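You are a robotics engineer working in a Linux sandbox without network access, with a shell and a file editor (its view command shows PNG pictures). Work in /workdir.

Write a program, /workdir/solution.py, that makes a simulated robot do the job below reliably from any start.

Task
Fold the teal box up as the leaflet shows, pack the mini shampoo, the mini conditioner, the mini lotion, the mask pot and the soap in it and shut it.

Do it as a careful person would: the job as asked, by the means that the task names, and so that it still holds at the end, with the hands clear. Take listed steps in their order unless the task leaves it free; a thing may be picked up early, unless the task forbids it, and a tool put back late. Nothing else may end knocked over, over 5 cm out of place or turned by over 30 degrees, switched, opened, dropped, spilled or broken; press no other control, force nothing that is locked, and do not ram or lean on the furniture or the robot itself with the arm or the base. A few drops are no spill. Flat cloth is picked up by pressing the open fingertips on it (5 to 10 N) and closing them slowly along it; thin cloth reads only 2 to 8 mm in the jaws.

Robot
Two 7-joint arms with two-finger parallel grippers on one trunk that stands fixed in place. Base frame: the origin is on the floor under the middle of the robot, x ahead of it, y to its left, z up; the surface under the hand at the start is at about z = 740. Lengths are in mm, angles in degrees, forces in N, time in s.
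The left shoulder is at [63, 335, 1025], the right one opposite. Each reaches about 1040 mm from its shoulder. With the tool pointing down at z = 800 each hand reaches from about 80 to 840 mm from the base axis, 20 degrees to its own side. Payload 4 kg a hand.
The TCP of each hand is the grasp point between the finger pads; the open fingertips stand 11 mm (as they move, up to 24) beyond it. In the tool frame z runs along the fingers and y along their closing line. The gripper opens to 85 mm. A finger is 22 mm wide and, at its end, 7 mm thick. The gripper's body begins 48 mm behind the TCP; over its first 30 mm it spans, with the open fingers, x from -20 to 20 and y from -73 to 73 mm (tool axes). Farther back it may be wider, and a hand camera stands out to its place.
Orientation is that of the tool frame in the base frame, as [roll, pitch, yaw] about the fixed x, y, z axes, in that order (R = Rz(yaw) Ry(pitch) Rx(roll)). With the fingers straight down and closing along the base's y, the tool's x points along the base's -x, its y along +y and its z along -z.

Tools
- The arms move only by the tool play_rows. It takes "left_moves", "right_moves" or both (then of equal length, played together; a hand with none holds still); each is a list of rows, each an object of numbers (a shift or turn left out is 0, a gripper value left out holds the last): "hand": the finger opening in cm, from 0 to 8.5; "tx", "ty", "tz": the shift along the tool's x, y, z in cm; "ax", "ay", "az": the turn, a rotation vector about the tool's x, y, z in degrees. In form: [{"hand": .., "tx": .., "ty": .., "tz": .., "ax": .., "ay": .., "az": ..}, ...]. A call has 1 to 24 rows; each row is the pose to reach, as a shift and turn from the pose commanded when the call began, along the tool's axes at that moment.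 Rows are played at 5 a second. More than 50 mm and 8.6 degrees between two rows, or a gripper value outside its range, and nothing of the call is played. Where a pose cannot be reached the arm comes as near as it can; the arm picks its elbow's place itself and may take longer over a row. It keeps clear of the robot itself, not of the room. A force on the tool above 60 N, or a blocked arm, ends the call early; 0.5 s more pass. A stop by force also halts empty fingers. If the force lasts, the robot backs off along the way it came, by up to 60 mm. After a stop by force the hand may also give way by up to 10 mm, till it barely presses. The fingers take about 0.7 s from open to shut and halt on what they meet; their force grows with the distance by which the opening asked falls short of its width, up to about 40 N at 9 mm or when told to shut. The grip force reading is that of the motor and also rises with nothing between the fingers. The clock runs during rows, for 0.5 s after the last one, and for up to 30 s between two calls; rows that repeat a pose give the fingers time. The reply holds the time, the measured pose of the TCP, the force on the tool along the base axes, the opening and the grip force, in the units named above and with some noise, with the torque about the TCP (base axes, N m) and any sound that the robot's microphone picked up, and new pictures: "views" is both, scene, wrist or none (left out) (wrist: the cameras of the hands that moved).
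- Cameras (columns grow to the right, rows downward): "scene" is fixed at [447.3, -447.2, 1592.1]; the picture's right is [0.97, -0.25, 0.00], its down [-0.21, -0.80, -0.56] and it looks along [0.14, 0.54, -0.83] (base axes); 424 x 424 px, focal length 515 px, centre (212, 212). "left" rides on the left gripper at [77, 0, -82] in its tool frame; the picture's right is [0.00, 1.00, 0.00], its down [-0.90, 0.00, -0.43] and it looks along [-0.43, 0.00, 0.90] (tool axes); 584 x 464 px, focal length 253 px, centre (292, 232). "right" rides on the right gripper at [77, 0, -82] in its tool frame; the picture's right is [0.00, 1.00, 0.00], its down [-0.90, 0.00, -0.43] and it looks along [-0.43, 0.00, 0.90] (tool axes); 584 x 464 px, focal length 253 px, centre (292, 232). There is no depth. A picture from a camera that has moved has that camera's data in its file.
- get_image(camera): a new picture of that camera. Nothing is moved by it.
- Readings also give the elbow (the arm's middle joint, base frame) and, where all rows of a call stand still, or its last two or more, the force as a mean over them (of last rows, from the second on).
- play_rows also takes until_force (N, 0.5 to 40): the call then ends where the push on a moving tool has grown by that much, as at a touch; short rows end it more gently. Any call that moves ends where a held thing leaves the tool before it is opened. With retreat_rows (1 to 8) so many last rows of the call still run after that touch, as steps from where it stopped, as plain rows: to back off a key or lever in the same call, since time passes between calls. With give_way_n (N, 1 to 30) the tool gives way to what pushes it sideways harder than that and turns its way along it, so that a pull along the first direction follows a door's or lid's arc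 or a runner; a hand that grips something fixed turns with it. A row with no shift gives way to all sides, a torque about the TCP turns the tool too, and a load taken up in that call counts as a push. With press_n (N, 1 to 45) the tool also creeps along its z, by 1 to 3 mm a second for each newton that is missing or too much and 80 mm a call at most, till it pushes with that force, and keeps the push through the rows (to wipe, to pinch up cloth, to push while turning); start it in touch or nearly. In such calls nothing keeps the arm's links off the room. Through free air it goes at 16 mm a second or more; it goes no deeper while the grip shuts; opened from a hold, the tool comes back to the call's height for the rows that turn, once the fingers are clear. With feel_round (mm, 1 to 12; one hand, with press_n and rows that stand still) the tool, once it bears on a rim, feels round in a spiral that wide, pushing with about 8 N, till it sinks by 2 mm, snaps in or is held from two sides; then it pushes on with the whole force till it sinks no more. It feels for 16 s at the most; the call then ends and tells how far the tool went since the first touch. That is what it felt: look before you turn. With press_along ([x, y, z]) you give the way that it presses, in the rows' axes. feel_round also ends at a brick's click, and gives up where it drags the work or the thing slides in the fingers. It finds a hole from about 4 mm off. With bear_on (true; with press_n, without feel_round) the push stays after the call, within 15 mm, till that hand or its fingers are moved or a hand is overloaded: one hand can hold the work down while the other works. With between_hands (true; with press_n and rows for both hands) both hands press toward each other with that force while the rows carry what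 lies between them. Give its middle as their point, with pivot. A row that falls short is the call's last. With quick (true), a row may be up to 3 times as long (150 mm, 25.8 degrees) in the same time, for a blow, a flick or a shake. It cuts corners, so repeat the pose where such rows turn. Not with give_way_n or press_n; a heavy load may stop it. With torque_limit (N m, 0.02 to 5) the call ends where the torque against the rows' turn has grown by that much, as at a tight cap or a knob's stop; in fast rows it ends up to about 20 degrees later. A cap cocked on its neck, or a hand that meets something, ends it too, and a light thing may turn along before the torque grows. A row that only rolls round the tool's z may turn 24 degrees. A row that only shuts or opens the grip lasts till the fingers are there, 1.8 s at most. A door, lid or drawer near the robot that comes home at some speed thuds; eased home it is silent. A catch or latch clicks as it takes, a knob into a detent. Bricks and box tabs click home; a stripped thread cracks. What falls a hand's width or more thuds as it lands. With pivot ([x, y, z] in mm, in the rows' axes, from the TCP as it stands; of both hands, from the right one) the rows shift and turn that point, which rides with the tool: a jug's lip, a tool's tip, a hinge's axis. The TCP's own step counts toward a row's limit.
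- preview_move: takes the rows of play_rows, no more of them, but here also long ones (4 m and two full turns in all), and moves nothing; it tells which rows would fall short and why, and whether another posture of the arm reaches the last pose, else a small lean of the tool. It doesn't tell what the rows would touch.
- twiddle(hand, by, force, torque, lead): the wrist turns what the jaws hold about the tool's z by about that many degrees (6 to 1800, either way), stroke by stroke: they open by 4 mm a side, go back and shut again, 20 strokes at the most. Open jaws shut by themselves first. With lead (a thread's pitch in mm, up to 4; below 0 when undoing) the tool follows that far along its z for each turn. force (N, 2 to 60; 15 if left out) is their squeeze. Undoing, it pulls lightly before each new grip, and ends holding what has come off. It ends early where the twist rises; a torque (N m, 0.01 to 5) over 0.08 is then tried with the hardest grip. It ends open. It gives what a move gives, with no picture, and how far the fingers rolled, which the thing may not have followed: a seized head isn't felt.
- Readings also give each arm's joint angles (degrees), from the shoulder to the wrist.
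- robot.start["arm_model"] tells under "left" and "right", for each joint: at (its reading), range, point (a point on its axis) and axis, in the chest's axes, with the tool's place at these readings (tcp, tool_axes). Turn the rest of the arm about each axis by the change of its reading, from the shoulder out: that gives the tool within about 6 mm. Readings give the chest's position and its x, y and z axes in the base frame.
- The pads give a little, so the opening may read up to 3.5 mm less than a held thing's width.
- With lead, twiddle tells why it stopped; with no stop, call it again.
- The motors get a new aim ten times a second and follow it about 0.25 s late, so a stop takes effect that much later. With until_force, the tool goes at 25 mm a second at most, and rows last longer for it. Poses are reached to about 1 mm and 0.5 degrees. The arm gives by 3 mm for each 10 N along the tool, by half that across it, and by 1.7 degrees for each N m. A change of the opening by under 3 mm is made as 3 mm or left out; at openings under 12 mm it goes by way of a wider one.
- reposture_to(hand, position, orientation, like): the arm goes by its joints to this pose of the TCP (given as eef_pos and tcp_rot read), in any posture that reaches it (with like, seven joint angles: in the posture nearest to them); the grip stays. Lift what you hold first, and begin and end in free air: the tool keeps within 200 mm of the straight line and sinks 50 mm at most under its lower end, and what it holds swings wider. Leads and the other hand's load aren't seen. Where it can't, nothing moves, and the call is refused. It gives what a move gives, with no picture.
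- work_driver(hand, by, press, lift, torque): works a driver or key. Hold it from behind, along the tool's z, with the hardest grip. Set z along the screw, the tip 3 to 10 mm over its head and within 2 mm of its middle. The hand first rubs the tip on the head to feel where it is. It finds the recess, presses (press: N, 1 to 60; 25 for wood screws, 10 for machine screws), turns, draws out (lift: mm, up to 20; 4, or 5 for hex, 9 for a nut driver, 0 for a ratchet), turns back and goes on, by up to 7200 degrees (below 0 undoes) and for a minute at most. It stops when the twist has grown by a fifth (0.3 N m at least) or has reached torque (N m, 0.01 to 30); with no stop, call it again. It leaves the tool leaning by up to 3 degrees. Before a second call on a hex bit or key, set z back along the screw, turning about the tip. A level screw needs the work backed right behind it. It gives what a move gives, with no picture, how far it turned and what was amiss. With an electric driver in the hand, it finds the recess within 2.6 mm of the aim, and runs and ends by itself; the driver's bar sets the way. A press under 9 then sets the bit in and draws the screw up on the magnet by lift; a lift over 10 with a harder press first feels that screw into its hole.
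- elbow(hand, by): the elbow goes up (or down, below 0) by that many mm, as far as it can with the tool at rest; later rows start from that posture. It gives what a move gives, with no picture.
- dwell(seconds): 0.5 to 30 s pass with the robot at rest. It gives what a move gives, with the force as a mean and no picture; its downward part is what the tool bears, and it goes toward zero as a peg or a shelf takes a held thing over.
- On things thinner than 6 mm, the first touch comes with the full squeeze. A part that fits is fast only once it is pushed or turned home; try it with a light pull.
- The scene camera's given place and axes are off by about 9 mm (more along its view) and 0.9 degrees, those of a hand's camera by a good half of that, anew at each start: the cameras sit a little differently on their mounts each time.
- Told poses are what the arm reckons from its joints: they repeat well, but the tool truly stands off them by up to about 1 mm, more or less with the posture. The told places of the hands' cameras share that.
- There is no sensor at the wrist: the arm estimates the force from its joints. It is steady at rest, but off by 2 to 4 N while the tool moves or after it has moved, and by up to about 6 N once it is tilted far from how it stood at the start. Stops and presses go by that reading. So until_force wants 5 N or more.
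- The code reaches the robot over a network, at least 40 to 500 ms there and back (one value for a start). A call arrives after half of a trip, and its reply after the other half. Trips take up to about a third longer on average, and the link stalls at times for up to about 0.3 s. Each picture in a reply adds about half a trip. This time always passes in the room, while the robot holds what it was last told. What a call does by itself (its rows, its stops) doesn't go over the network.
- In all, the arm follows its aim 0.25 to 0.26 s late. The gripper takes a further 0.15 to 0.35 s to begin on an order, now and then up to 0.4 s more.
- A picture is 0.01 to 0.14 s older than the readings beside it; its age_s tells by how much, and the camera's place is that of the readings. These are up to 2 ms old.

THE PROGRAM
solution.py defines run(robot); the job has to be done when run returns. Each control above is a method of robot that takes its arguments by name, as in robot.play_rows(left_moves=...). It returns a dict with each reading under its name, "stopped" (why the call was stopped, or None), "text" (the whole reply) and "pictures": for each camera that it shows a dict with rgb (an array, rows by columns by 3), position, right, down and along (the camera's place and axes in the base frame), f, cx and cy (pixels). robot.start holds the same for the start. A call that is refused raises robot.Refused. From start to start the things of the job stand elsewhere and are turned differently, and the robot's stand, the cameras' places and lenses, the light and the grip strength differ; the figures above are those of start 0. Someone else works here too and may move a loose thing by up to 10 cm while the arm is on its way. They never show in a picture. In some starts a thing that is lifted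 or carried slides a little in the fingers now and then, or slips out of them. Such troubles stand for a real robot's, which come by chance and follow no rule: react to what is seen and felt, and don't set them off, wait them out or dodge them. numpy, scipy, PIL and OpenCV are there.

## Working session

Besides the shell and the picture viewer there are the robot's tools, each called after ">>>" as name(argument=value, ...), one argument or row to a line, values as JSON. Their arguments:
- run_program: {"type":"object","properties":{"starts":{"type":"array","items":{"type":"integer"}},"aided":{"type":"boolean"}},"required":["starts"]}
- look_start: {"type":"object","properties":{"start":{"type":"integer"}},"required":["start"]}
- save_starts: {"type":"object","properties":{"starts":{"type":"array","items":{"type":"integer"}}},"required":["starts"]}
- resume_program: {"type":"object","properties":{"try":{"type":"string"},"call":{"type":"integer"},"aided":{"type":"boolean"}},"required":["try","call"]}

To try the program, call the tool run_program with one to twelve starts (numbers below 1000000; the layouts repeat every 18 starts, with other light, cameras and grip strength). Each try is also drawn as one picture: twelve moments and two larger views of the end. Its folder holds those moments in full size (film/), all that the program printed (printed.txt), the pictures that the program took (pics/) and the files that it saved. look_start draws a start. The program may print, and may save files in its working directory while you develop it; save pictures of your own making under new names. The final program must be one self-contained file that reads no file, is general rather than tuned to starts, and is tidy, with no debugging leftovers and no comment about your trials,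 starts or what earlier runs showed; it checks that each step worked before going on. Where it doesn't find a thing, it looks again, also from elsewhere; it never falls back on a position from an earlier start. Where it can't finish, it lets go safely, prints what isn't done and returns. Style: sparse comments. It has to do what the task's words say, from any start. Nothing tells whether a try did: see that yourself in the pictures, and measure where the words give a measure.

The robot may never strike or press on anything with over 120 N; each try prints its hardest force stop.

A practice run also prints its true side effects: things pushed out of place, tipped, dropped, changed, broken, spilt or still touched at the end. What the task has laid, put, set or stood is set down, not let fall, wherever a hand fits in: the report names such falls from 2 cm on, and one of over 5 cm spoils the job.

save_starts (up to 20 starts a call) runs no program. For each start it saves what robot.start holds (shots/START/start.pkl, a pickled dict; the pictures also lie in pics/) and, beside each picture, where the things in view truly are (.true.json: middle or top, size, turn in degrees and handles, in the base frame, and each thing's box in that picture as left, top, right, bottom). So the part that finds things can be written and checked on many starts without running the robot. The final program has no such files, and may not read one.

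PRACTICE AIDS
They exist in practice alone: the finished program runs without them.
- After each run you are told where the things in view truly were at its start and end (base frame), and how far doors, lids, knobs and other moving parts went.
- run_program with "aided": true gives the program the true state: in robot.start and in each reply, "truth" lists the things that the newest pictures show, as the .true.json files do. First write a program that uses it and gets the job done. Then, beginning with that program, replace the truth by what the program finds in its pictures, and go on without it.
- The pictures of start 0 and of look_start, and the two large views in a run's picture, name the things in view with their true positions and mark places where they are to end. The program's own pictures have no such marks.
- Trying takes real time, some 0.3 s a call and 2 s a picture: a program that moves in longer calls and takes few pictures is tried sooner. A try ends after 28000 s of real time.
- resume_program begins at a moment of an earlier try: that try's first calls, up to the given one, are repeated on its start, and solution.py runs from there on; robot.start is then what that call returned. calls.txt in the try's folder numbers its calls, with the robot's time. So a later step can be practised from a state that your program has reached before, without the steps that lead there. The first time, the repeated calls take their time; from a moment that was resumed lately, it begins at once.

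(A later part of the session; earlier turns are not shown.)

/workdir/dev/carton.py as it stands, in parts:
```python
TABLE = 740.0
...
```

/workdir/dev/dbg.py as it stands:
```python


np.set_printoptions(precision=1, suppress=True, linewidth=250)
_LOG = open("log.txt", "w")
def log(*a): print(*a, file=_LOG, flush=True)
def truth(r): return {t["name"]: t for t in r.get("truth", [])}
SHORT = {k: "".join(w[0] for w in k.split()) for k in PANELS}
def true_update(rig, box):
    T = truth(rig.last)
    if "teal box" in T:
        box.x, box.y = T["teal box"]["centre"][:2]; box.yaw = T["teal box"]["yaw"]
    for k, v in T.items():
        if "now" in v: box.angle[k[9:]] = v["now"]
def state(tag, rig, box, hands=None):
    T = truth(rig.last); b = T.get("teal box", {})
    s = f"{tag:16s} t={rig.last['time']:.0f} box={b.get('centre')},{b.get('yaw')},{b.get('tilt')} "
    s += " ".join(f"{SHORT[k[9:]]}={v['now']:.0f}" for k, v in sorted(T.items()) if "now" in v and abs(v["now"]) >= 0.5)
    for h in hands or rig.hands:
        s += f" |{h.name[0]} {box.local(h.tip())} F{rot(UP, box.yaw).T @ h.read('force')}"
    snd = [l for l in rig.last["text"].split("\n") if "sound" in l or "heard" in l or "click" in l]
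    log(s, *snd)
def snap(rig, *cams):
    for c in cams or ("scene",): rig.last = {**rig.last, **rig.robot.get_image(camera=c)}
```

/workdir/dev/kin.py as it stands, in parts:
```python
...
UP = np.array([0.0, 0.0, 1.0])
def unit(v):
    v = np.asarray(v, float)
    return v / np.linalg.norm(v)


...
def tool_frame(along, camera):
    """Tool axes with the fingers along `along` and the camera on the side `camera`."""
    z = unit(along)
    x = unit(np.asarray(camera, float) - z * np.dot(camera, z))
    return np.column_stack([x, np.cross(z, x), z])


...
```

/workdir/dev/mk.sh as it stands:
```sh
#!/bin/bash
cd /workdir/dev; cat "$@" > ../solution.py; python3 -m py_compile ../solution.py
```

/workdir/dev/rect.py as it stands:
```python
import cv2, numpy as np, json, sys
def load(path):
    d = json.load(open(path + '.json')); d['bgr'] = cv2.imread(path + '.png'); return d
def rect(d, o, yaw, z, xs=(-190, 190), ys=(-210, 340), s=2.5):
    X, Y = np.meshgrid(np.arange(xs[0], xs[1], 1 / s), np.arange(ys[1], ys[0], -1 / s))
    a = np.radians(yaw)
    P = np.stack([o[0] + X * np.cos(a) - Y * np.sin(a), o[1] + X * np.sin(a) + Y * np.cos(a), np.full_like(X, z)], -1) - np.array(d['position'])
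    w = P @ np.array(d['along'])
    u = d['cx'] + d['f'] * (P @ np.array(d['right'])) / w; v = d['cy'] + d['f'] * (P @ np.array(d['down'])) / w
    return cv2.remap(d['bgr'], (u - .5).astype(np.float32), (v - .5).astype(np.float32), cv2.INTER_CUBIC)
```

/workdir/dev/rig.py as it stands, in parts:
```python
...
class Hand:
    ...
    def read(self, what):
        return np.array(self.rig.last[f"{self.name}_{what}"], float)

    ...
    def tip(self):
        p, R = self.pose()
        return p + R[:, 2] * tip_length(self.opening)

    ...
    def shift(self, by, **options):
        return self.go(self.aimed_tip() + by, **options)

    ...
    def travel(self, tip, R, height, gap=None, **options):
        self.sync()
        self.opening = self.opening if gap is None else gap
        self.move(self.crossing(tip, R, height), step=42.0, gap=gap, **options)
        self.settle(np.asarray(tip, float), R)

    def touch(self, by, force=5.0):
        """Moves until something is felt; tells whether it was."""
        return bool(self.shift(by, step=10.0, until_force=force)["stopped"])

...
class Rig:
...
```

```bash
cd /workdir/runs/; cut -c1-260 $(ls -d 0*|tail -1)/log.txt | tail -n +4
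```

```text
pressed          t=25 box=[466.0, 74.0, 741.0],177.0,0  |l [-60.5  -0.2   6.6] F[-2.4 -0.8 34.9] |r [171.9   0.3   0.2] F[14.2  2.2  3.6]
prised           t=29 box=[466.0, 73.0, 741.0],177.0,0 rs=53 |l [-60.8  -0.2   6.6] F[-2.7 -0.7 34.8] |r [151.8   0.2  40.4] F[10.3  1.7  5.8]
free             t=30 box=[466.0, 73.0, 741.0],177.0,0 rs=22 |l [-60.8  -1.2   6.6] F[-2.6 -0.5 34.8] |r [180.5  -0.5  38.2] F[-1.1  1.1  1.8]
folded 133       t=36 box=[466.0, 73.0, 741.0],177.0,0 rs=132 |l [-60.8  -1.2   6.6] F[-2.7 -0.7 34.9] |r [99.1 -0.7 29.1] F[4.4 1.6 1.3]
free             t=40 box=[466.0, 73.0, 741.0],177.0,0 rs=66 |l [-60.8  -1.2   6.6] F[-2.6 -0.6 35.1] |r [167.   -0.2  34. ] F[-1.4 -0.6 -0.7]
folded 133       t=44 box=[466.0, 73.0, 741.0],177.0,0 rs=132 |l [-60.8  -1.2   6.6] F[-2.7 -0.6 34.9] |r [97.7 -0.5 29.7] F[ 3.5  0.9 -0.7]
dwelt            t=75 box=[466.0, 73.0, 741.0],177.0,0 rs=133 |l [-60.9  -1.1   6.6] F[-3.8  0.  34.2] |r [96.8 -0.3 29.6] F[ 3.1  1.  -0.9]
free             t=78 box=[466.0, 73.0, 741.0],177.0,0 rs=79 |l [-60.8  -1.2   6.6] F[-3.7  0.  33.9] |r [167.1  -0.3  34. ] F[-0.2  0.8  0.7]
folded 133       t=82 box=[466.0, 73.0, 741.0],177.0,0 rs=133 |l [-60.9  -1.1   6.6] F[-3.9 -0.  33.9] |r [97.3 -0.  29.6] F[3.4 0.3 1.8]
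dwelt            t=112 box=[466.0, 73.0, 741.0],177.0,0 rs=133 |l [-60.7  -1.2   6.6] F[-3.6 -0.1 34.1] |r [97.1 -0.3 29.3] F[2.3 0.4 2.5]
free             t=116 box=[466.0, 73.0, 741.0],177.0,0 rs=79 |l [-60.7  -1.2   6.6] F[-3.6  0.  33.8] |r [167.   -0.2  33.6] F[-1.3  0.9 -0.2]
folded 133       t=120 box=[466.0, 73.0, 741.0],177.0,0 rs=132 |l [-60.7  -1.1   6.6] F[-3.6  0.  33.9] |r [98.6 -0.4 28.6] F[ 3.3 -0.   0.6]
dwelt            t=182 box=[466.0, 73.0, 741.0],177.0,0 rs=132 |l [-60.7  -1.1   6.6] F[-3.6 -0.2 34.3] |r [98.5 -0.2 28.8] F[2.2 0.4 0.9]
free             t=185 box=[466.0, 73.0, 741.0],177.0,0 rs=79 |l [-60.7  -1.1   6.6] F[-3.5 -0.1 34.1] |r [167.3  -0.2  33.8] F[-2.5  1.6  0.8]
hold             t=202 box=[462.0, 75.0, 741.0],177.0,0 rs=79 |l [  -3.5 -197.5  150.9] F[ 0.3  0.6 -0.5] |r [56.8  1.7  7.4] F[ 3.4  1.6 34.5]
pressed          t=209 box=[462.0, 75.0, 741.0],177.0,0 ls=4 rs=79 |l [-171.3   -0.1    3.6] F[-12.3   2.5  -1.2] |r [56.7  1.7  7.4] F[ 3.6  1.4 34.7]
prised           t=213 box=[462.0, 75.0, 741.0],177.0,0 ls=61 rs=79 |l [-145.6   -0.1   44.6] F[-7.3 -0.3  4.8] |r [56.9  1.6  7.3] F[ 3.5  1.3 34.2]
free             t=214 box=[462.0, 75.0, 741.0],177.0,0 ls=28 rs=79 |l [-173.9    0.1   37.3] F[ 1.7 -1.7 -0.4] |r [56.9  1.6  7.4] F[ 3.4  1.2 34.1]
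folded 133       t=220 box=[462.0, 75.0, 741.0],177.0,0 ls=130 rs=79 |l [-98.5  -0.6  31. ] F[-2.9  0.7 -1.3] |r [56.8  1.6  7.4] F[ 3.4  1.2 34. ]
dwelt            t=343 box=[463.0, 75.0, 741.0],177.0,0 ls=133 rs=79 |l [-97.2  -0.2  30.2] F[-2.1  0.7 -1.3] |r [56.   1.4  7.4] F[ 1.8  0.7 33.2]
free             t=346 box=[463.0, 75.0, 741.0],177.0,0 ls=79 rs=79 |l [-165.     0.4   34. ] F[ 3.6  0.6 -2.8] |r [56.9  1.5  7.4] F[ 1.9  0.7 33.5]
sides            t=352 box=[462.0, 72.0, 741.0],178.0,0 ls=79 |l [-130.8 -100.4  149.7] F[ 0.2  0.4 -1.6] |r [ -0.1 200.3 149.8] F[-1.  -0.5  0.7]
hold             t=358 box=[462.0, 72.0, 741.0],178.0,0 ls=79 rs=79 |l [-133.1 -101.1  149.9] F[-0.1 -0.1 -1.3] |r [-0.9 57.1  6.4] F[-0.8  1.5 23.4]
ear 100          t=364 box=[476.0, 56.0, 746.0],177.0,3 bw=2 fw=-12 iw=2 ls=79 rbe=-1 rfe=30 rs=112 wt=7 |l [ 85.6 -94.4  28.4] F[ 13.3 -23.7   8.1] |r [-10.   66.9   6.8] F[-7.8 14.5 24.8]
free             t=367 box=[477.0, 61.0, 741.0],176.0,0 ls=79 rbe=-1 rfe=13 rs=79 wt=1 |l [ 126.6 -122.3   78.5] F[-0.4  0.5 -2.4] |r [ 5.2 50.3  5.3] F[-8.4  6.9 24.3]
ear 120          t=371 box=[476.0, 61.0, 741.0],176.0,0 iw=1 ls=79 rbe=-1 rfe=118 rs=85 wt=1 |l [ 76.9 -66.4  28.2] F[-0.1 -1.2 -1.2] |r [ 5.6 50.   5.3] F[-8.   6.2 24.1]
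free             t=374 box=[476.0, 62.0, 741.0],176.0,0 ls=79 rbe=-1 rfe=60 rs=78 wt=1 |l [ 100.5 -112.9   77.8] F[ 0.3  0.  -1. ] |r [ 4.9 50.6  5.2] F[-7.8  5.8 24.2]
ear 135          t=378 box=[475.0, 62.0, 741.0],176.0,0 iw=1 ls=79 rbe=-1 rfe=130 rs=77 wt=1 |l [ 80.5 -55.7  28.2] F[ 0.7 -0.1 -0.4] |r [ 5.5 50.1  5.2] F[-7.6  5.5 24.1]
free             t=382 box=[475.0, 62.0, 741.0],176.0,0 ls=79 rbe=-1 rfe=66 rs=75 wt=1 |l [  99.  -112.8   78.3] F[ 0.6  1.  -0.4] |r [ 4.8 49.7  5.2] F[-7.8  5.3 24. ]
ear 135          t=385 box=[475.0, 62.0, 741.0],176.0,0 iw=1 ls=79 rbe=-1 rfe=130 rs=75 wt=1 |l [ 81.7 -55.8  28. ] F[ 1.5 -2.  -1.4] |r [ 4.9 49.5  5.2] F[-7.4  4.7 23.8]
free             t=419 box=[474.0, 63.0, 741.0],176.0,0 ls=79 rbe=-1 rfe=77 rs=75 wt=1 |l [ 100.3 -111.6   78. ] F[ 2.   0.5 -0.3] |r [ 4.4 49.7  5.3] F[-6.6  4.1 24.1]
ear 135          t=425 box=[473.0, 63.0, 741.0],177.0,0 iw=1 lfe=135 ls=78 rbe=-1 rs=75 wt=1 |l [-81.2 -55.4  28.2] F[-0.1 -1.  -1. ] |r [ 5.2 49.7  5.1] F[-5.9  3.8 23.8]
free             t=459 box=[473.0, 63.0, 741.0],176.0,0 lfe=80 ls=76 rbe=-1 rs=75 wt=1 |l [-101.5 -113.    78.2] F[ 1.4 -1.1 -1.2] |r [ 4.5 49.2  5.1] F[-5.5  3.5 24.2]
hold             t=469 box=[472.0, 62.0, 743.0],176.0,1 bw=-1 fw=1 iw=1 lfe=72 ls=80 rbe=-1 rfe=70 rs=79 wt=1 |l [ -2.2 -69.6  11.6] F[ 2.7 -6.6 22.7] |r [11.1 50.1 31.1] F[-1.5 -1.   0.6]
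ear 135          t=475 box=[473.0, 53.0, 742.0],177.0,1 bw=-1 fw=1 iw=1 lfe=64 ls=85 rbe=147 rfe=59 rs=84 wt=1 |l [ -1.  -68.6   6.6] F[ 2.8 -8.1 24.7] |r [79.7 55.2 28.3] F[-2.1  1.2  0.4]
free             t=510 box=[473.0, 51.0, 742.0],177.0,1 bw=-1 fw=1 iw=1 lfe=62 ls=86 rbe=88 rfe=59 rs=85 wt=1 |l [ -0.7 -78.7   6.4] F[ 1.7 -7.  23.8] |r [103.1  99.7  78.2] F[ 0.  -0.3 -0.3]
ear 135          t=516 box=[473.0, 51.0, 742.0],177.0,0 bw=-1 fw=0 iw=1 lbe=133 lfe=62 ls=87 rfe=59 rs=85 wt=1 |l [ -0.7 -78.6   6.3] F[ 1.6 -6.6 25. ] |r [-76.4  54.8  27.9] F[0.3 1.8 0.5]
free             t=550 box=[473.0, 51.0, 742.0],177.0,1 bw=-1 fw=0 iw=1 lbe=80 lfe=62 ls=87 rfe=59 wt=1 |l [ -0.8 -78.3   6.1] F[ 1.3 -5.9 24.3] |r [-95.9 111.9  78.3] F[-1.5  1.1 -1.7]
end              t=560 box=[472.0, 50.0, 742.0],177.0,0 iw=1 lbe=80 lfe=64 rbe=88 rfe=62 wt=1 |l [  -0.3 -200.5  150.9] F[0.8 0.1 0. ] |r [ -0.  199.5 150. ] F[-0.5  1.6 -1.1]
```

```bash
cd /workdir/dev && python3 -c "
from rect import *
for i in (14,):
  out=[]
  for c in ('right','scene'):
    d=load(f'/workdir/shots/{i}/pics/000_{c}')
    out.append(rect(d,(0,0),0,740,xs=(0,1000),ys=(-500,500),s=.5))
  cv2.imwrite('/workdir/pics/a.png',np.hstack(out))
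"
cat > x2.py <<'EOF'


def run(robot):
    rig = Rig(robot); h = rig.right
    R = tool_frame(-UP, [1, 0, 0])
    X0 = 290
    pts = []
    for y in (-330, -200):
        h.travel(np.array([X0, y, TABLE - 20]), R, TABLE + 60, gap=0)
        h.touch(np.array([200., 0, 0])); pts.append(h.tip()); log(h.tip(), h.read("force"))
        h.shift(np.array([-30., 0, 0]))
    t = unit((pts[1] - pts[0]) * [1, 1, 0]); n = np.cross(t, UP)
    e = pts[1].copy()
    for name, cam, gap in (("x", n, 0), ("y", t, 0)):
        R = tool_frame(-UP, cam)
        for d in (1.5, 3, 5, 8, 12, 18, 25, 32, 38, 44, 52):
            p = e - n * (8 + (d * .6 if name == "y" else d * .2)); p[2] = TABLE - d
            h.travel(p, R, TABLE + 20 if d < 2 else 0, gap=gap)
            h.touch(n * 35); log(name, "depth %.1f half %.1f" % (TABLE - h.tip()[2], 11 - (h.tip() - e) @ n), h.read("force"))
            h.shift(-n * 8)
        h.shift(UP * 80)
EOF
./mk.sh kin.py rig.py carton.py dbg.py x2.py
```

```text
(no output)
```

View /workdir/pics/a.png

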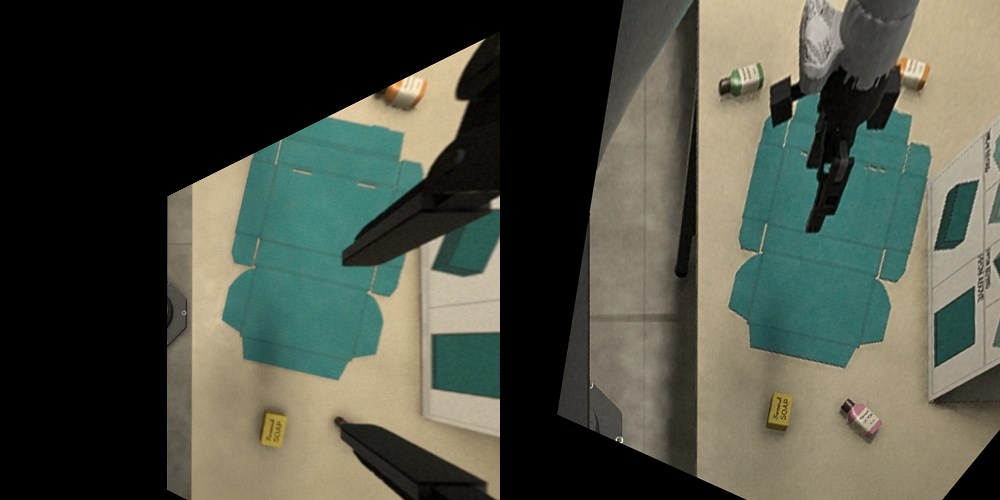

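```bash
cd /workdir; ls; ls dev runs; wc -l dev/*.py; cat dev/kin.py dev/rig.py
```

```text
__pycache__
dev
pics
runs
shots
solution.py
start0
dev:
base0.py
carton.py
dbg.py
e1.py
e2.py
e3.py
e4.py
e5.py
kin.py
mk.sh
rect.py
rig.py
t1.py
x1.py
x2.py

runs:
002_start11
003_start0
004_start1
005_start1
006_start1
007_start1
008_start1
009_start8
010_start8
011_start8
   81 dev/base0.py
   60 dev/carton.py
   23 dev/dbg.py
    9 dev/e1.py
   31 dev/e2.py
   31 dev/e3.py
   30 dev/e4.py
   33 dev/e5.py
   78 dev/kin.py
   10 dev/rect.py
  159 dev/rig.py
   15 dev/t1.py
  104 dev/x1.py
   21 dev/x2.py
  685 total
import numpy as np
import cv2
from scipy.spatial.transform import Rotation

HANDS = ("left", "right")
UP = np.array([0.0, 0.0, 1.0])


def unit(v):
    v = np.asarray(v, float)
    return v / np.linalg.norm(v)


def rot(axis, degrees):
    return cv2.Rodrigues(unit(axis) * np.radians(degrees))[0]


def rotvec(R):
    return np.degrees(Rotation.from_matrix(R).as_rotvec())


def from_rotvec(w):
    return cv2.Rodrigues(np.radians(np.asarray(w, float)))[0]


def wrap(degrees):
    return (degrees + 180.0) % 360.0 - 180.0


def tool_frame(along, camera):
    """Tool axes with the fingers along `along` and the camera on the side `camera`."""
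    z = unit(along)
    x = unit(np.asarray(camera, float) - z * np.dot(camera, z))
    return np.column_stack([x, np.cross(z, x), z])


def tip_length(gap):
    """How far the fingertips stand beyond the TCP at this opening."""
    return 11.2 + 0.885 * (np.sqrt(57.15 ** 2 - (gap / 2 - 4.9) ** 2) - 43.04)


class Chain:
    """Kinematics of one arm."""

    def __init__(self, model, chest, axes):
        axes = np.array(axes, float).T
        self.at = np.array(model["at"], float)
        self.range = np.array(model["range"], float)
        self.point = np.array(model["point"]) @ axes.T + chest
        self.axis = np.array([unit(axes @ a) for a in model["axis"]])
        self.tcp = axes @ model["tcp"] + chest
        self.tool = Rotation.from_matrix(axes @ np.array(model["tool_axes"]).T).as_matrix()

    def forward(self, q):
        R, t = np.eye(3), np.zeros(3)
        points, axes = np.zeros((7, 3)), np.zeros((7, 3))
        for i in range(7):
            points[i], axes[i] = R @ self.point[i] + t, R @ self.axis[i]
            turn = from_rotvec(axes[i] * (q[i] - self.at[i]))
            R, t = turn @ R, turn @ (t - points[i]) + points[i]
        return R @ self.tcp + t, R @ self.tool, points, axes

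    def solve(self, p, R, q, rounds=40):
        """The joint angles nearest to q for a pose, limits aside, and the error left (mm)."""
        q = np.array(q, float)
        for _ in range(rounds):
            p1, R1, points, axes = self.forward(q)
            e = np.r_[(p - p1) / 300.0, np.radians(rotvec(R @ R1.T))]
            size = np.linalg.norm(e)
            if size < 1e-3:
                break
            J = np.vstack([np.cross(axes, p1 - points).T / 300.0, axes.T])
            step = J.T @ np.linalg.solve(J @ J.T + 2e-3 * np.eye(6), e * min(1.0, 0.3 / size))
            q += np.degrees(step)
        return q, 300.0 * size

    def margin(self, q):
        return np.minimum(q - self.range[:, 0], self.range[:, 1] - q)


class Trouble(Exception):
    pass


class Hand:
    """One arm: its readings, and the pose it was last told to take."""

    def __init__(self, rig, name):
        start = rig.robot.start
        self.rig, self.name = rig, name
        self.side = 1.0 if name == "left" else -1.0
        self.chain = Chain(start["arm_model"][name], np.array(start["chest position"]), start["chest axes"])
        self.aim = self.pose()
        self.opening = min(self.read("finger_gap"), 85.0)
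        self.bearing = False

    def read(self, what):
        return np.array(self.rig.last[f"{self.name}_{what}"], float)

    def pose(self):
        return self.read("eef_pos"), Rotation.from_euler("xyz", self.read("tcp_rot"), degrees=True).as_matrix()

    def tip(self):
        p, R = self.pose()
        return p + R[:, 2] * tip_length(self.opening)

    def aimed_tip(self):
        return self.aim[0] + self.aim[1][:, 2] * tip_length(self.opening)

    def sync(self, slack=1.2):
        p, R = self.pose()
        if np.linalg.norm(p - self.aim[0]) > slack or np.linalg.norm(rotvec(R.T @ self.aim[1])) > 0.7:
            self.aim = (p, R)

    def rows(self, way, step=40.0, turn=8.0):
        """Cuts a way of (fingertip, orientation) points into rows of TCP poses."""
        tip, R = self.aimed_tip(), self.aim[1]
        length, out = tip_length(self.opening), []
        for goal, G in way:
            goal, G = tip if goal is None else np.asarray(goal, float), R if G is None else G
            w = rotvec(G @ R.T)
            n = int(np.ceil(max(np.linalg.norm(goal - tip) / step, np.linalg.norm(w) / turn, 1.0) - 1e-6))
            for k in np.arange(1, n + 1) / n:
                Rk = from_rotvec(w * k) @ R
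                out.append((tip + (goal - tip) * k - Rk[:, 2] * length, Rk))
            tip, R = goal, G
        return out

    def move(self, way, step=40.0, turn=8.0, gap=None, **options):
        self.opening = self.opening if gap is None else gap
        return self.rig.play({self: self.rows(way, step, turn)}, {self: gap}, **options)

    def go(self, tip=None, R=None, **options):
        return self.move([(tip, R)], **options)

    def shift(self, by, **options):
        return self.go(self.aimed_tip() + by, **options)

    def wait(self, rows=3, **options):
        return self.move([(None, None)] * rows, **options)

    def settle(self, tip, R=None):
        """Moves in free air until the measured fingertip is at `tip`."""
        R = self.aim[1] if R is None else R
        for _ in range(3):
            self.sync()
            if np.linalg.norm(self.tip() - tip) < 1.2:
                return
            self.go(tip, R, step=15.0)
        if np.linalg.norm(self.tip() - tip) > 4.0:
            raise Trouble(f"the {self.name} hand cannot reach {np.round(tip)}")

    def trace(self, rows, q=None):
        """Joint angles along the rows, and their least margin to a limit (negative: out of reach)."""
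        q = self.read("joint angles") if q is None else q
        least = 180.0
        for p, R in rows:
            q, error = self.chain.solve(p, R, q)
            least = min(least, self.chain.margin(q).min() if error < 2.0 else -error)
        return q, least

    def crossing(self, tip, R, height):
        """A way over `height` to a pose, turning the wrist whichever way its joints allow."""
        start, R0 = self.aimed_tip(), self.aim[1]
        a, b = start.copy(), np.array(tip, float)
        a[2], b[2] = max(a[2], height), max(b[2], height)
        yaw = lambda M: np.degrees(np.arctan2(M[1, 0], M[0, 0]))
        short = wrap(yaw(R) - yaw(R0))
        best = None
        for spin in (short, short - np.copysign(360.0, short)):
            tilt = rotvec(rot(UP, -spin) @ R @ R0.T)
            n = int(abs(spin) // 60) + 1
            way = [(a, R0)] * int(a[2] > start[2] + 1)
            way += [(a + (b - a) * k, rot(UP, spin * k) @ from_rotvec(tilt * k) @ R0) for k in np.arange(1, n + 1) / n]
            way += [(tip, R)] * int(b[2] > tip[2] + 1)
            least = self.trace(self.rows(way, 80.0, 20.0))[1]
            if best is None or least > best[0]:
                best = (least, way)
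            if least > 5.0:
                break
        return best[1]

    def travel(self, tip, R, height, gap=None, **options):
        self.sync()
        self.opening = self.opening if gap is None else gap
        self.move(self.crossing(tip, R, height), step=42.0, gap=gap, **options)
        self.settle(np.asarray(tip, float), R)

    def touch(self, by, force=5.0):
        """Moves until something is felt; tells whether it was."""
        return bool(self.shift(by, step=10.0, until_force=force)["stopped"])

    def bear(self, force, lean=(0.0, 0.0, 0.0)):
        """Presses straight down and keeps doing so; `lean` is the sideways push wanted."""
        rest = self.read("force")
        down = list(self.aim[1].T @ -UP)
        self.wait(4, press_n=force, press_along=down, bear_on=True)
        for _ in range(2):
            drag = (self.read("force") - rest + lean) * [1, 1, 0]
            if np.linalg.norm(drag) < 2.5:
                break
            self.move([(self.aimed_tip() + drag / 2.2, None), (None, None)], press_n=force, press_along=down, bear_on=True)
        self.bearing = True


class Rig:
    def __init__(self, robot):
        self.robot, self.last = robot, robot.start
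        self.left, self.right = Hand(self, "left"), Hand(self, "right")
        self.hands = (self.left, self.right)

    def play(self, rows, gaps=None, views=None, **options):
        total = max(len(r) for r in rows.values())
        rows = {hand: r + r[-1:] * (total - len(r)) for hand, r in rows.items()}
        for first in range(0, total, 24):
            call = dict(options)
            for hand, poses in rows.items():
                p0, R0 = hand.aim
                gap = (gaps or {}).get(hand)
                moves = []
                for p, R in poses[first:first + 24]:
                    values = np.r_[R0.T @ (p - p0) / 10.0, rotvec(R0.T @ R)]
                    moves.append({k: round(float(v), 3) for k, v in zip(("tx", "ty", "tz", "ax", "ay", "az"), values)})
                    if gap is not None:
                        moves[-1]["hand"] = round(gap / 10.0, 2)
                call[hand.name + "_moves"] = moves
            if views and first + 24 >= total:
                call["views"] = views
            self.last = self.robot.play_rows(**call)
            stopped = self.last["stopped"]
            for hand, poses in rows.items():
                hand.bearing = False
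                hand.aim = hand.pose() if stopped or "press_n" in options else poses[first:first + 24][-1]
            if stopped:
                if "as much as was asked" not in stopped: log("STOP", stopped)
                break
        return self.last
```

```bash
cd /workdir; cat dev/carton.py dev/dbg.py dev/x1.py dev/x2.py dev/rect.py dev/mk.sh
```

```text
TABLE = 740.0
CARD = 3.0


def mirrored(half):
    return half + [(-x, y) for x, y in reversed(half)]


def panel_table():
    """name: (parent, a point of its crease, the way it reaches out when flat, outline), in the flat blank."""
    panels = {
        "base": (None, (0, 0), (0, 1), mirrored([(116.5, -76.5), (116.5, 76.5)])),
        "front wall": ("base", (0, -76.5), (0, -1), mirrored([(116.0, -127.7), (116.0, -76.5)])),
        "wall top": ("front wall", (0, -127.7), (0, -1), mirrored([(112.0, -134.5), (112.0, -127.7)])),
        "inner wall": ("wall top", (0, -134.5), (0, -1), mirrored([(110.0, -182.0), (112.0, -134.5)])),
        "back wall": ("base", (0, 76.5), (0, 1), mirrored([(114.5, 76.5), (114.5, 127.5)])),
        "lid": ("back wall", (0, 127.5), (0, 1), mirrored([(112.3, 127.5), (112.3, 270.6)])),
        "lid flap": ("lid", (0, 270.6), (0, 1), mirrored([(106.0, 270.6), (95.0, 314.0)])),
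    }
    for name, s in (("right", 1), ("left", -1)):
        flip = lambda points: [(s * x, y) for x, y in points][::s]
        panels[f"{name} side"] = ("base", (s * 116.5, 0), (s, 0), flip([(116.5, -73), (167.5, -73), (167.5, 73), (116.5, 73)]))
        ear = [(119.5, 73), (166, 73), (166, 112), (156, 131.5), (119.5, 131.5)]
        panels[f"{name} back ear"] = (f"{name} side", (s * 142.5, 73), (0, 1), flip(ear))
        panels[f"{name} front ear"] = (f"{name} side", (s * 142.5, -73), (0, -1), flip([(x, -y) for x, y in ear[::-1]]))
        wing = [(112.3, 134), (122, 137), (135, 148), (154, 180), (154, 247), (112.3, 264)]
        panels[f"{name} lid wing"] = ("lid", (s * 112.3, 199), (s, 0), flip(wing))
    return panels


PANELS = panel_table()


class Carton:
    """The box: where it lies and how far each crease is folded."""

    def __init__(self, x, y, yaw):
        self.x, self.y, self.yaw = x, y, yaw
        self.angle = dict.fromkeys(PANELS, 0.0)

    def way(self, x, y, z=0.0):
        return rot(UP, self.yaw) @ np.array([x, y, z], float)

    def at(self, x, y, z=0.0):
        return np.array([self.x, self.y, TABLE]) + self.way(x, y, z)

    def local(self, p):
        return (np.asarray(p) - self.at(0, 0)) @ rot(UP, self.yaw)

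    def placing(self, name, angles=None):
        """Rotation and shift that take a point of the flat blank (mid-card at z = 0) to the room."""
        if name == "base":
            return rot(UP, self.yaw), self.at(0, 0, CARD / 2)
        parent, crease, out, _ = PANELS[name]
        R, t = self.placing(parent, angles)
        turn = rot([out[1], -out[0], 0], (angles or {}).get(name, self.angle[name]))
        crease = np.array([*crease, 0.0])
        return R @ turn, t + R @ (crease - turn @ crease)


np.set_printoptions(precision=1, suppress=True, linewidth=250)
_LOG = open("log.txt", "w")
def log(*a): print(*a, file=_LOG, flush=True)
def truth(r): return {t["name"]: t for t in r.get("truth", [])}
SHORT = {k: "".join(w[0] for w in k.split()) for k in PANELS}
def true_update(rig, box):
    T = truth(rig.last)
    if "teal box" in T:
        box.x, box.y = T["teal box"]["centre"][:2]; box.yaw = T["teal box"]["yaw"]
    for k, v in T.items():
        if "now" in v: box.angle[k[9:]] = v["now"]
def state(tag, rig, box, hands=None):
    T = truth(rig.last); b = T.get("teal box", {})
    s = f"{tag:16s} t={rig.last['time']:.0f} box={b.get('centre')},{b.get('yaw')},{b.get('tilt')} "
    s += " ".join(f"{SHORT[k[9:]]}={v['now']:.0f}" for k, v in sorted(T.items()) if "now" in v and abs(v["now"]) >= 0.5)
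    for h in hands or rig.hands:
        s += f" |{h.name[0]} {box.local(h.tip())} F{rot(UP, box.yaw).T @ h.read('force')}"
    snd = [l for l in rig.last["text"].split("\n") if "sound" in l or "heard" in l or "click" in l]
    log(s, *snd)
def snap(rig, *cams):
    for c in cams or ("scene",): rig.last = {**rig.last, **rig.robot.get_image(camera=c)}


def hold(rig, box, hand, x, y, gap, force=30, lean=(0, 0, 0), tilt=25):
    out = box.way(0, 1) * np.sign(box.way(0, 1)[1]) * hand.side
    R = tool_frame(-UP - out * np.tan(np.radians(tilt)), -out)
    hand.travel(box.at(x, y, 18), R, TABLE + 110, gap=gap)
    hand.touch(-25 * UP)
    hand.bear(force, np.array(lean))
    true_update(rig, box); state("hold", rig, box)

def let_go(rig, box, hand):
    hand.shift(40 * UP, step=10); hand.sync()

def prise(rig, box, hand, R, crease, out, L, force, upto):
    edge = crease + out * L
    hand.travel(edge + out * 12 + 8 * UP, R, TABLE + 90, gap=0)
    hand.touch(-15 * UP)
    z = hand.tip()[2]
    p = edge + out * 5; p[2] = z
    hand.go(p, step=4)
    along = list(R.T @ -out)
    hand.wait(4, press_n=force, press_along=along); state("pressed", rig, box)
    p = hand.aimed_tip()
    way = [(p + L * (out * (np.cos(t) - 1) + UP * np.sin(t)), None) for t in np.radians(np.linspace(0, upto, 16)[1:])]
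    hand.move(way, press_n=force, press_along=along); state("prised", rig, box)
    hand.shift(out * 35, step=10); hand.sync()
    true_update(rig, box); state("free", rig, box)

FINGER = np.array([(7, 0), (12.5, 8), (13, 20), (-7, 0), (-12.5, 8)])
def fold_tip(crease, out, L, deg):
    t = np.radians(deg)
    e = np.array([np.cos(t), np.sin(t)]); n = np.array([-np.sin(t), np.cos(t)])
    if deg <= 90:
        c = L * e - 1.5 * n + [12.5, 1.5 - 12]
    else:
        body = FINGER * [-1, 1]
        k = np.argmax(body @ n - 1e-3 * body[:, 0])
        c = (L - 14) * e - 1.5 * n + [0, 1.5] - body[k]
    return crease + out * c[0] + UP * max(c[1], 3)

def fold(rig, box, hand, name, crease, out, L, upto, dwell=0):
    t0 = box.angle[name]
    p = fold_tip(crease, out, L, t0)
    hand.move([(p + out * 10, None)], step=15); hand.settle(p + out * 10)
    way = [(fold_tip(crease, out, L, t) - out * np.interp(t, [60, 100], [10, 3]), None) for t in np.arange(t0, upto, 8).tolist() + [upto]]
    hand.move(way, step=10); true_update(rig, box); state("folded %d" % upto, rig, box)
    if dwell:
        for _ in range(dwell // 30): rig.last = rig.robot.dwell(seconds=30)
        state("dwelt", rig, box)
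    back = [(fold_tip(crease, out, L, t) + out * 3, None) for t in np.arange(upto, upto * .4, -10)]
    hand.move(back, step=12); hand.shift(out * 10); hand.sync(); true_update(rig, box); state("free", rig, box)

def ear_tip(box, name, R, deg, r=42, z=28):
    Rp, t = box.placing(name, {name: deg})
    _, crease, out, _ = PANELS[name]
    c = Rp @ [crease[0], crease[1] + out[1] * r, 0] + t
    n = unit(Rp[:, 2] * [1, 1, 0])
    p = c - n * (1.5 + 11 * abs(n @ R[:, 0]) + 11 * abs(n @ R[:, 1]))
    p[2] = TABLE + z
    return p, n

def fold_ear(rig, box, hand, name, R, upto, dwell=0):
    t0 = box.angle[name]
    p, n = ear_tip(box, name, R, t0)
    hand.travel(p - n * 8, R, TABLE + 75, gap=0)
    hand.move([(ear_tip(box, name, R, t)[0], None) for t in np.arange(t0, upto, 10).tolist() + [upto]]); state("ear %d" % upto, rig, box)
    for _ in range(dwell // 30): rig.last = rig.robot.dwell(seconds=30)
    hand.move([(ear_tip(box, name, R, t)[0], None) for t in np.arange(upto, upto * .35, -12)] + [(None, None)])
    hand.shift(50 * UP); true_update(rig, box); state("free", rig, box)

def home(rig):
    for h in rig.hands:
        R = tool_frame(-UP, [0, -h.side, 0]); p = np.array([450, h.side * 280, 950.])
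        rig.last = rig.robot.reposture_to(hand=h.name, position=list(p), orientation=list(Rotation.from_matrix(R).as_euler("xyz", degrees=True)), like=[-18, 23, -41, 102, 17, 60, 61])
        h.aim = h.pose(); log(h.name, h.read("joint angles"))

def run(robot):
    rig = Rig(robot); box = Carton(0, 0, 0); true_update(rig, box)
    F, K = rig.left, rig.right
    home(rig)
    for name, s, pusher, holder in (("right side", 1, K, F), ("left side", -1, F, K)):
        out = box.way(s, 0)
        hold(rig, box, holder, -s * 60, 0, 0, 35, lean=out * 4)
        cam = box.way(0, 1) * (1 if pusher is F else -1)
        R = tool_frame(-UP, cam)
        prise(rig, box, pusher, R, box.at(s * 116.5, 0), out, 51, 15, 48)
        snap(rig, pusher.name, "scene")
        for upto, dw in (((133, 0), (133, 30), (133, 30), (133, 60)) if s == 1 else ((133, 120),)):
            fold(rig, box, pusher, name, box.at(s * 116.5, 0), out, 51, upto, dw)
        pusher.travel(box.at(s * 130, 0, 150) - cam * 100, R, TABLE + 100)
        let_go(rig, box, holder)
        holder.travel(box.at(0, 0, 150) + cam * 200, holder.aim[1], TABLE + 100, views="both")
    state("sides", rig, box)
    for end, sy, pusher, holder in (("front", -1, F, K), ("back", 1, K, F)):
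        hold(rig, box, holder, 0, -sy * 60, 85, 25)
        snap(rig, holder.name)
        R = tool_frame(-UP, box.way(0, -sy))
        for nm in ("right", "left"):
            for upto, dw in (((100, 0), (120, 0), (135, 0), (135, 30)) if nm == "right" and end == "front" else ((135, 30),)):
                fold_ear(rig, box, pusher, f"{nm} {end} ear", R, upto, dw)
        pusher.travel(box.at(0, sy * 200, 150), R, TABLE + 100, views="both")
        let_go(rig, box, holder)
    F.travel(box.at(0, -200, 150), F.aim[1], TABLE + 100, views="both")
    state("end", rig, box)


def run(robot):
    rig = Rig(robot); h = rig.right
    R = tool_frame(-UP, [1, 0, 0])
    X0 = 290
    pts = []
    for y in (-330, -200):
        h.travel(np.array([X0, y, TABLE - 20]), R, TABLE + 60, gap=0)
        h.touch(np.array([200., 0, 0])); pts.append(h.tip()); log(h.tip(), h.read("force"))
        h.shift(np.array([-30., 0, 0]))
    t = unit((pts[1] - pts[0]) * [1, 1, 0]); n = np.cross(t, UP)
    e = pts[1].copy()
    for name, cam, gap in (("x", n, 0), ("y", t, 0)):
        R = tool_frame(-UP, cam)
        for d in (1.5, 3, 5, 8, 12, 18, 25, 32, 38, 44, 52):
            p = e - n * (8 + (d * .6 if name == "y" else d * .2)); p[2] = TABLE - d
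            h.travel(p, R, TABLE + 20 if d < 2 else 0, gap=gap)
            h.touch(n * 35); log(name, "depth %.1f half %.1f" % (TABLE - h.tip()[2], 11 - (h.tip() - e) @ n), h.read("force"))
            h.shift(-n * 8)
        h.shift(UP * 80)
import cv2, numpy as np, json, sys
def load(path):
    d = json.load(open(path + '.json')); d['bgr'] = cv2.imread(path + '.png'); return d
def rect(d, o, yaw, z, xs=(-190, 190), ys=(-210, 340), s=2.5):
    X, Y = np.meshgrid(np.arange(xs[0], xs[1], 1 / s), np.arange(ys[1], ys[0], -1 / s))
    a = np.radians(yaw)
    P = np.stack([o[0] + X * np.cos(a) - Y * np.sin(a), o[1] + X * np.sin(a) + Y * np.cos(a), np.full_like(X, z)], -1) - np.array(d['position'])
    w = P @ np.array(d['along'])
    u = d['cx'] + d['f'] * (P @ np.array(d['right'])) / w; v = d['cy'] + d['f'] * (P @ np.array(d['down'])) / w
    return cv2.remap(d['bgr'], (u - .5).astype(np.float32), (v - .5).astype(np.float32), cv2.INTER_CUBIC)
#!/bin/bash
cd /workdir/dev; cat "$@" > ../solution.py; python3 -m py_compile ../solution.py
```

>>> run_program(
  starts=[14],
  aided=true,
)

```text
start 14: the program ran to its end; ended at 123 s after 81 calls; force stops 0; side effects: none; picture: runs/012_start14/film.png
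truly, at the start (base frame, mm): teal box middle [645.0, 68.0, 741.0], turned 167.0 degrees; mini shampoo middle [459.0, 281.0, 750.0], turned 106.0 degrees; teal box inside top [645.0, 67.0, 743.0], turned 167.0 degrees; mini conditioner middle [774.0, 294.0, 750.0], turned 74.0 degrees; mini lotion middle [695.0, -360.0, 750.0], turned 49.0 degrees; mask pot middle [620.0, 355.0, 751.0], turned 5.0 degrees; soap middle [540.0, -349.0, 750.0], turned 80.0 degrees; teal box lid flap middle [582.0, -217.0, 741.0], turned to 0.0 degrees (shut 90.0, open 0.0); teal box right lid wing middle [473.0, -101.0, 741.0], turned to 0.0 degrees (shut 90.0, open 0.0); teal box lid middle [602.0, -126.0, 741.0], turned to 0.0 degrees (shut 90.0, open 0.0); teal box right front ear middle [529.0, 199.0, 741.0], turned to -0.0 degrees (shut 90.0, open 0.0); teal box right back ear middle [484.0, 0.0, 741.0], turned to 0.0 degrees (shut 90.0, open 0.0); teal box back wall middle [623.0, -32.0, 741.0], turned to -0.0 degrees (shut 90.0, open 0.0); teal box right side middle [506.0, 99.0, 741.0], turned to 0.0 degrees (shut 90.0, open 0.0); teal box left lid wing middle [729.0, -158.0, 741.0], turned to 0.0 degrees (shut 90.0, open 0.0); teal box wall top middle [674.0, 196.0, 741.0], turned to -0.0 degrees (shut 90.0, open 0.0)
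truly, at the end (base frame, mm): teal box middle [645.0, 68.0, 741.0], turned 167.0 degrees; mini shampoo middle [459.0, 281.0, 750.0], turned 106.0 degrees; teal box inside top [645.0, 67.0, 743.0], turned 167.0 degrees; mini conditioner middle [774.0, 294.0, 750.0], turned 74.0 degrees; mini lotion middle [695.0, -360.0, 750.0], turned 49.0 degrees; mask pot middle [620.0, 355.0, 751.0], turned 5.0 degrees; soap middle [540.0, -349.0, 750.0], turned 80.0 degrees; teal box right lid wing middle [473.0, -101.0, 741.0], turned to 0.0 degrees (shut 90.0, open 0.0); teal box lid flap middle [582.0, -217.0, 741.0], turned to 0.0 degrees (shut 90.0, open 0.0); teal box right back ear middle [484.0, 0.0, 741.0], turned to 0.0 degrees (shut 90.0, open 0.0); teal box lid middle [602.0, -126.0, 741.0], turned to 0.0 degrees (shut 90.0, open 0.0); teal box right front ear middle [529.0, 199.0, 741.0], turned to -0.0 degrees (shut 90.0, open 0.0); teal box right side middle [506.0, 99.0, 741.0], turned to 0.0 degrees (shut 90.0, open 0.0); teal box back wall middle [623.0, -32.0, 741.0], turned to -0.0 degrees (shut 90.0, open 0.0); teal box wall top middle [674.0, 196.0, 741.0], turned to -0.0 degrees (shut 90.0, open 0.0); teal box inner wall middle [680.0, 224.0, 741.0], turned to -0.0 degrees (shut 90.0, open 0.0)
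truly, parts that move: teal box lid flap turns from 90 (shut) to 0 (open) degrees: 0 at the start, 0 to 0 on the way, 0 at the end; teal box right lid wing turns from 90 (shut) to 0 (open) degrees: 0 at the start, 0 to 0 on the way, 0 at the end; teal box lid turns from 90 (shut) to 0 (open) degrees: 0 at the start, 0 to 0 on the way, 0 at the end; teal box right front ear turns from 90 (shut) to 0 (open) degrees: -0 at the start, -0 to -0 on the way, -0 at the end; teal box right back ear turns from 90 (shut) to 0 (open) degrees: 0 at the start, 0 to 0 on the way, 0 at the end; teal box back wall turns from 90 (shut) to 0 (open) degrees: -0 at the start, -0 to -0 on the way, -0 at the end; teal box right side turns from 90 (shut) to 0 (open) degrees: 0 at the start, 0 to 0 on the way, 0 at the end; teal box left lid wing turns from 90 (shut) to 0 (open) degrees: 0 at the start, 0 to 0 on the way, 0 at the end
```

```bash
cd /workdir; cat runs/012_start14/log.txt; ls runs/011_start8/pics | head -50
```

```text
[ 368.9 -329.9  719.5] [-0.7 -2.9 -0.8]
[ 369.2 -200.2  720. ] [-1.7 -2.7 -1. ]
x depth 1.0 half 10.9 [-0.8 -3.  -0.9]
x depth 2.9 half 10.9 [ 1.  -0.3 -1.2]
x depth 5.2 half 10.9 [-2.3 -1.8 -0.2]
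x depth 7.5 half 10.9 [-2.2 -2.2 -1.2]
x depth 12.1 half 10.8 [ 1.3 -0.5 -0.7]
x depth 17.9 half 10.9 [ 0.4 -1.2 -0.2]
x depth 24.8 half 11.0 [-1.7 -1.3 -0.5]
x depth 32.2 half 10.9 [ 0.  -0.6 -2. ]
x depth 38.5 half 11.5 [ 0.  -1.3  0. ]
x depth 43.6 half 13.4 [ 0.6 -1.9  0.9]
x depth 52.1 half 13.5 [-1.4 -0.9  0.2]
y depth 0.6 half 5.3 [-0.7 -2.9 -1.1]
y depth 3.0 half 6.0 [-0.7 -2.3 -0.4]
y depth 5.5 half 6.0 [-0.6 -1.7  0.9]
y depth 7.4 half 10.8 [-0.3 -2.4  1.3]
y depth 12.4 half 12.4 [-2.  -2.3  0.7]
y depth 18.1 half 12.4 [-0.4 -2.8 -0.2]
y depth 24.3 half 12.5 [-0.4 -2.5  0.1]
y depth 31.2 half 13.1 [-0.6 -2.  -0.4]
y depth 38.2 half 13.8 [-2.1 -0.9 -0.8]
y depth 44.3 half 25.6 [ 0.9 -1.1 -0.7]
y depth 51.4 half 33.7 [-0.3 -1.4 -0.9]
000_left.json
000_left.png
000_right.json
000_right.png
000_scene.json
000_scene.png
018_right.json
018_right.png
019_scene.json
019_scene.png
051_left.json
051_left.png
051_scene.json
051_scene.png
066_left.json
066_left.png
067_scene.json
067_scene.png
082_right.json
082_right.png
082_scene.json
082_scene.png
088_right.json
088_right.png
114_left.json
114_left.png
114_scene.json
114_scene.png
121_left.json
121_left.png
135_right.json
135_right.png
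135_scene.json
135_scene.png
139_left.json
139_left.png
139_scene.json
139_scene.png
```

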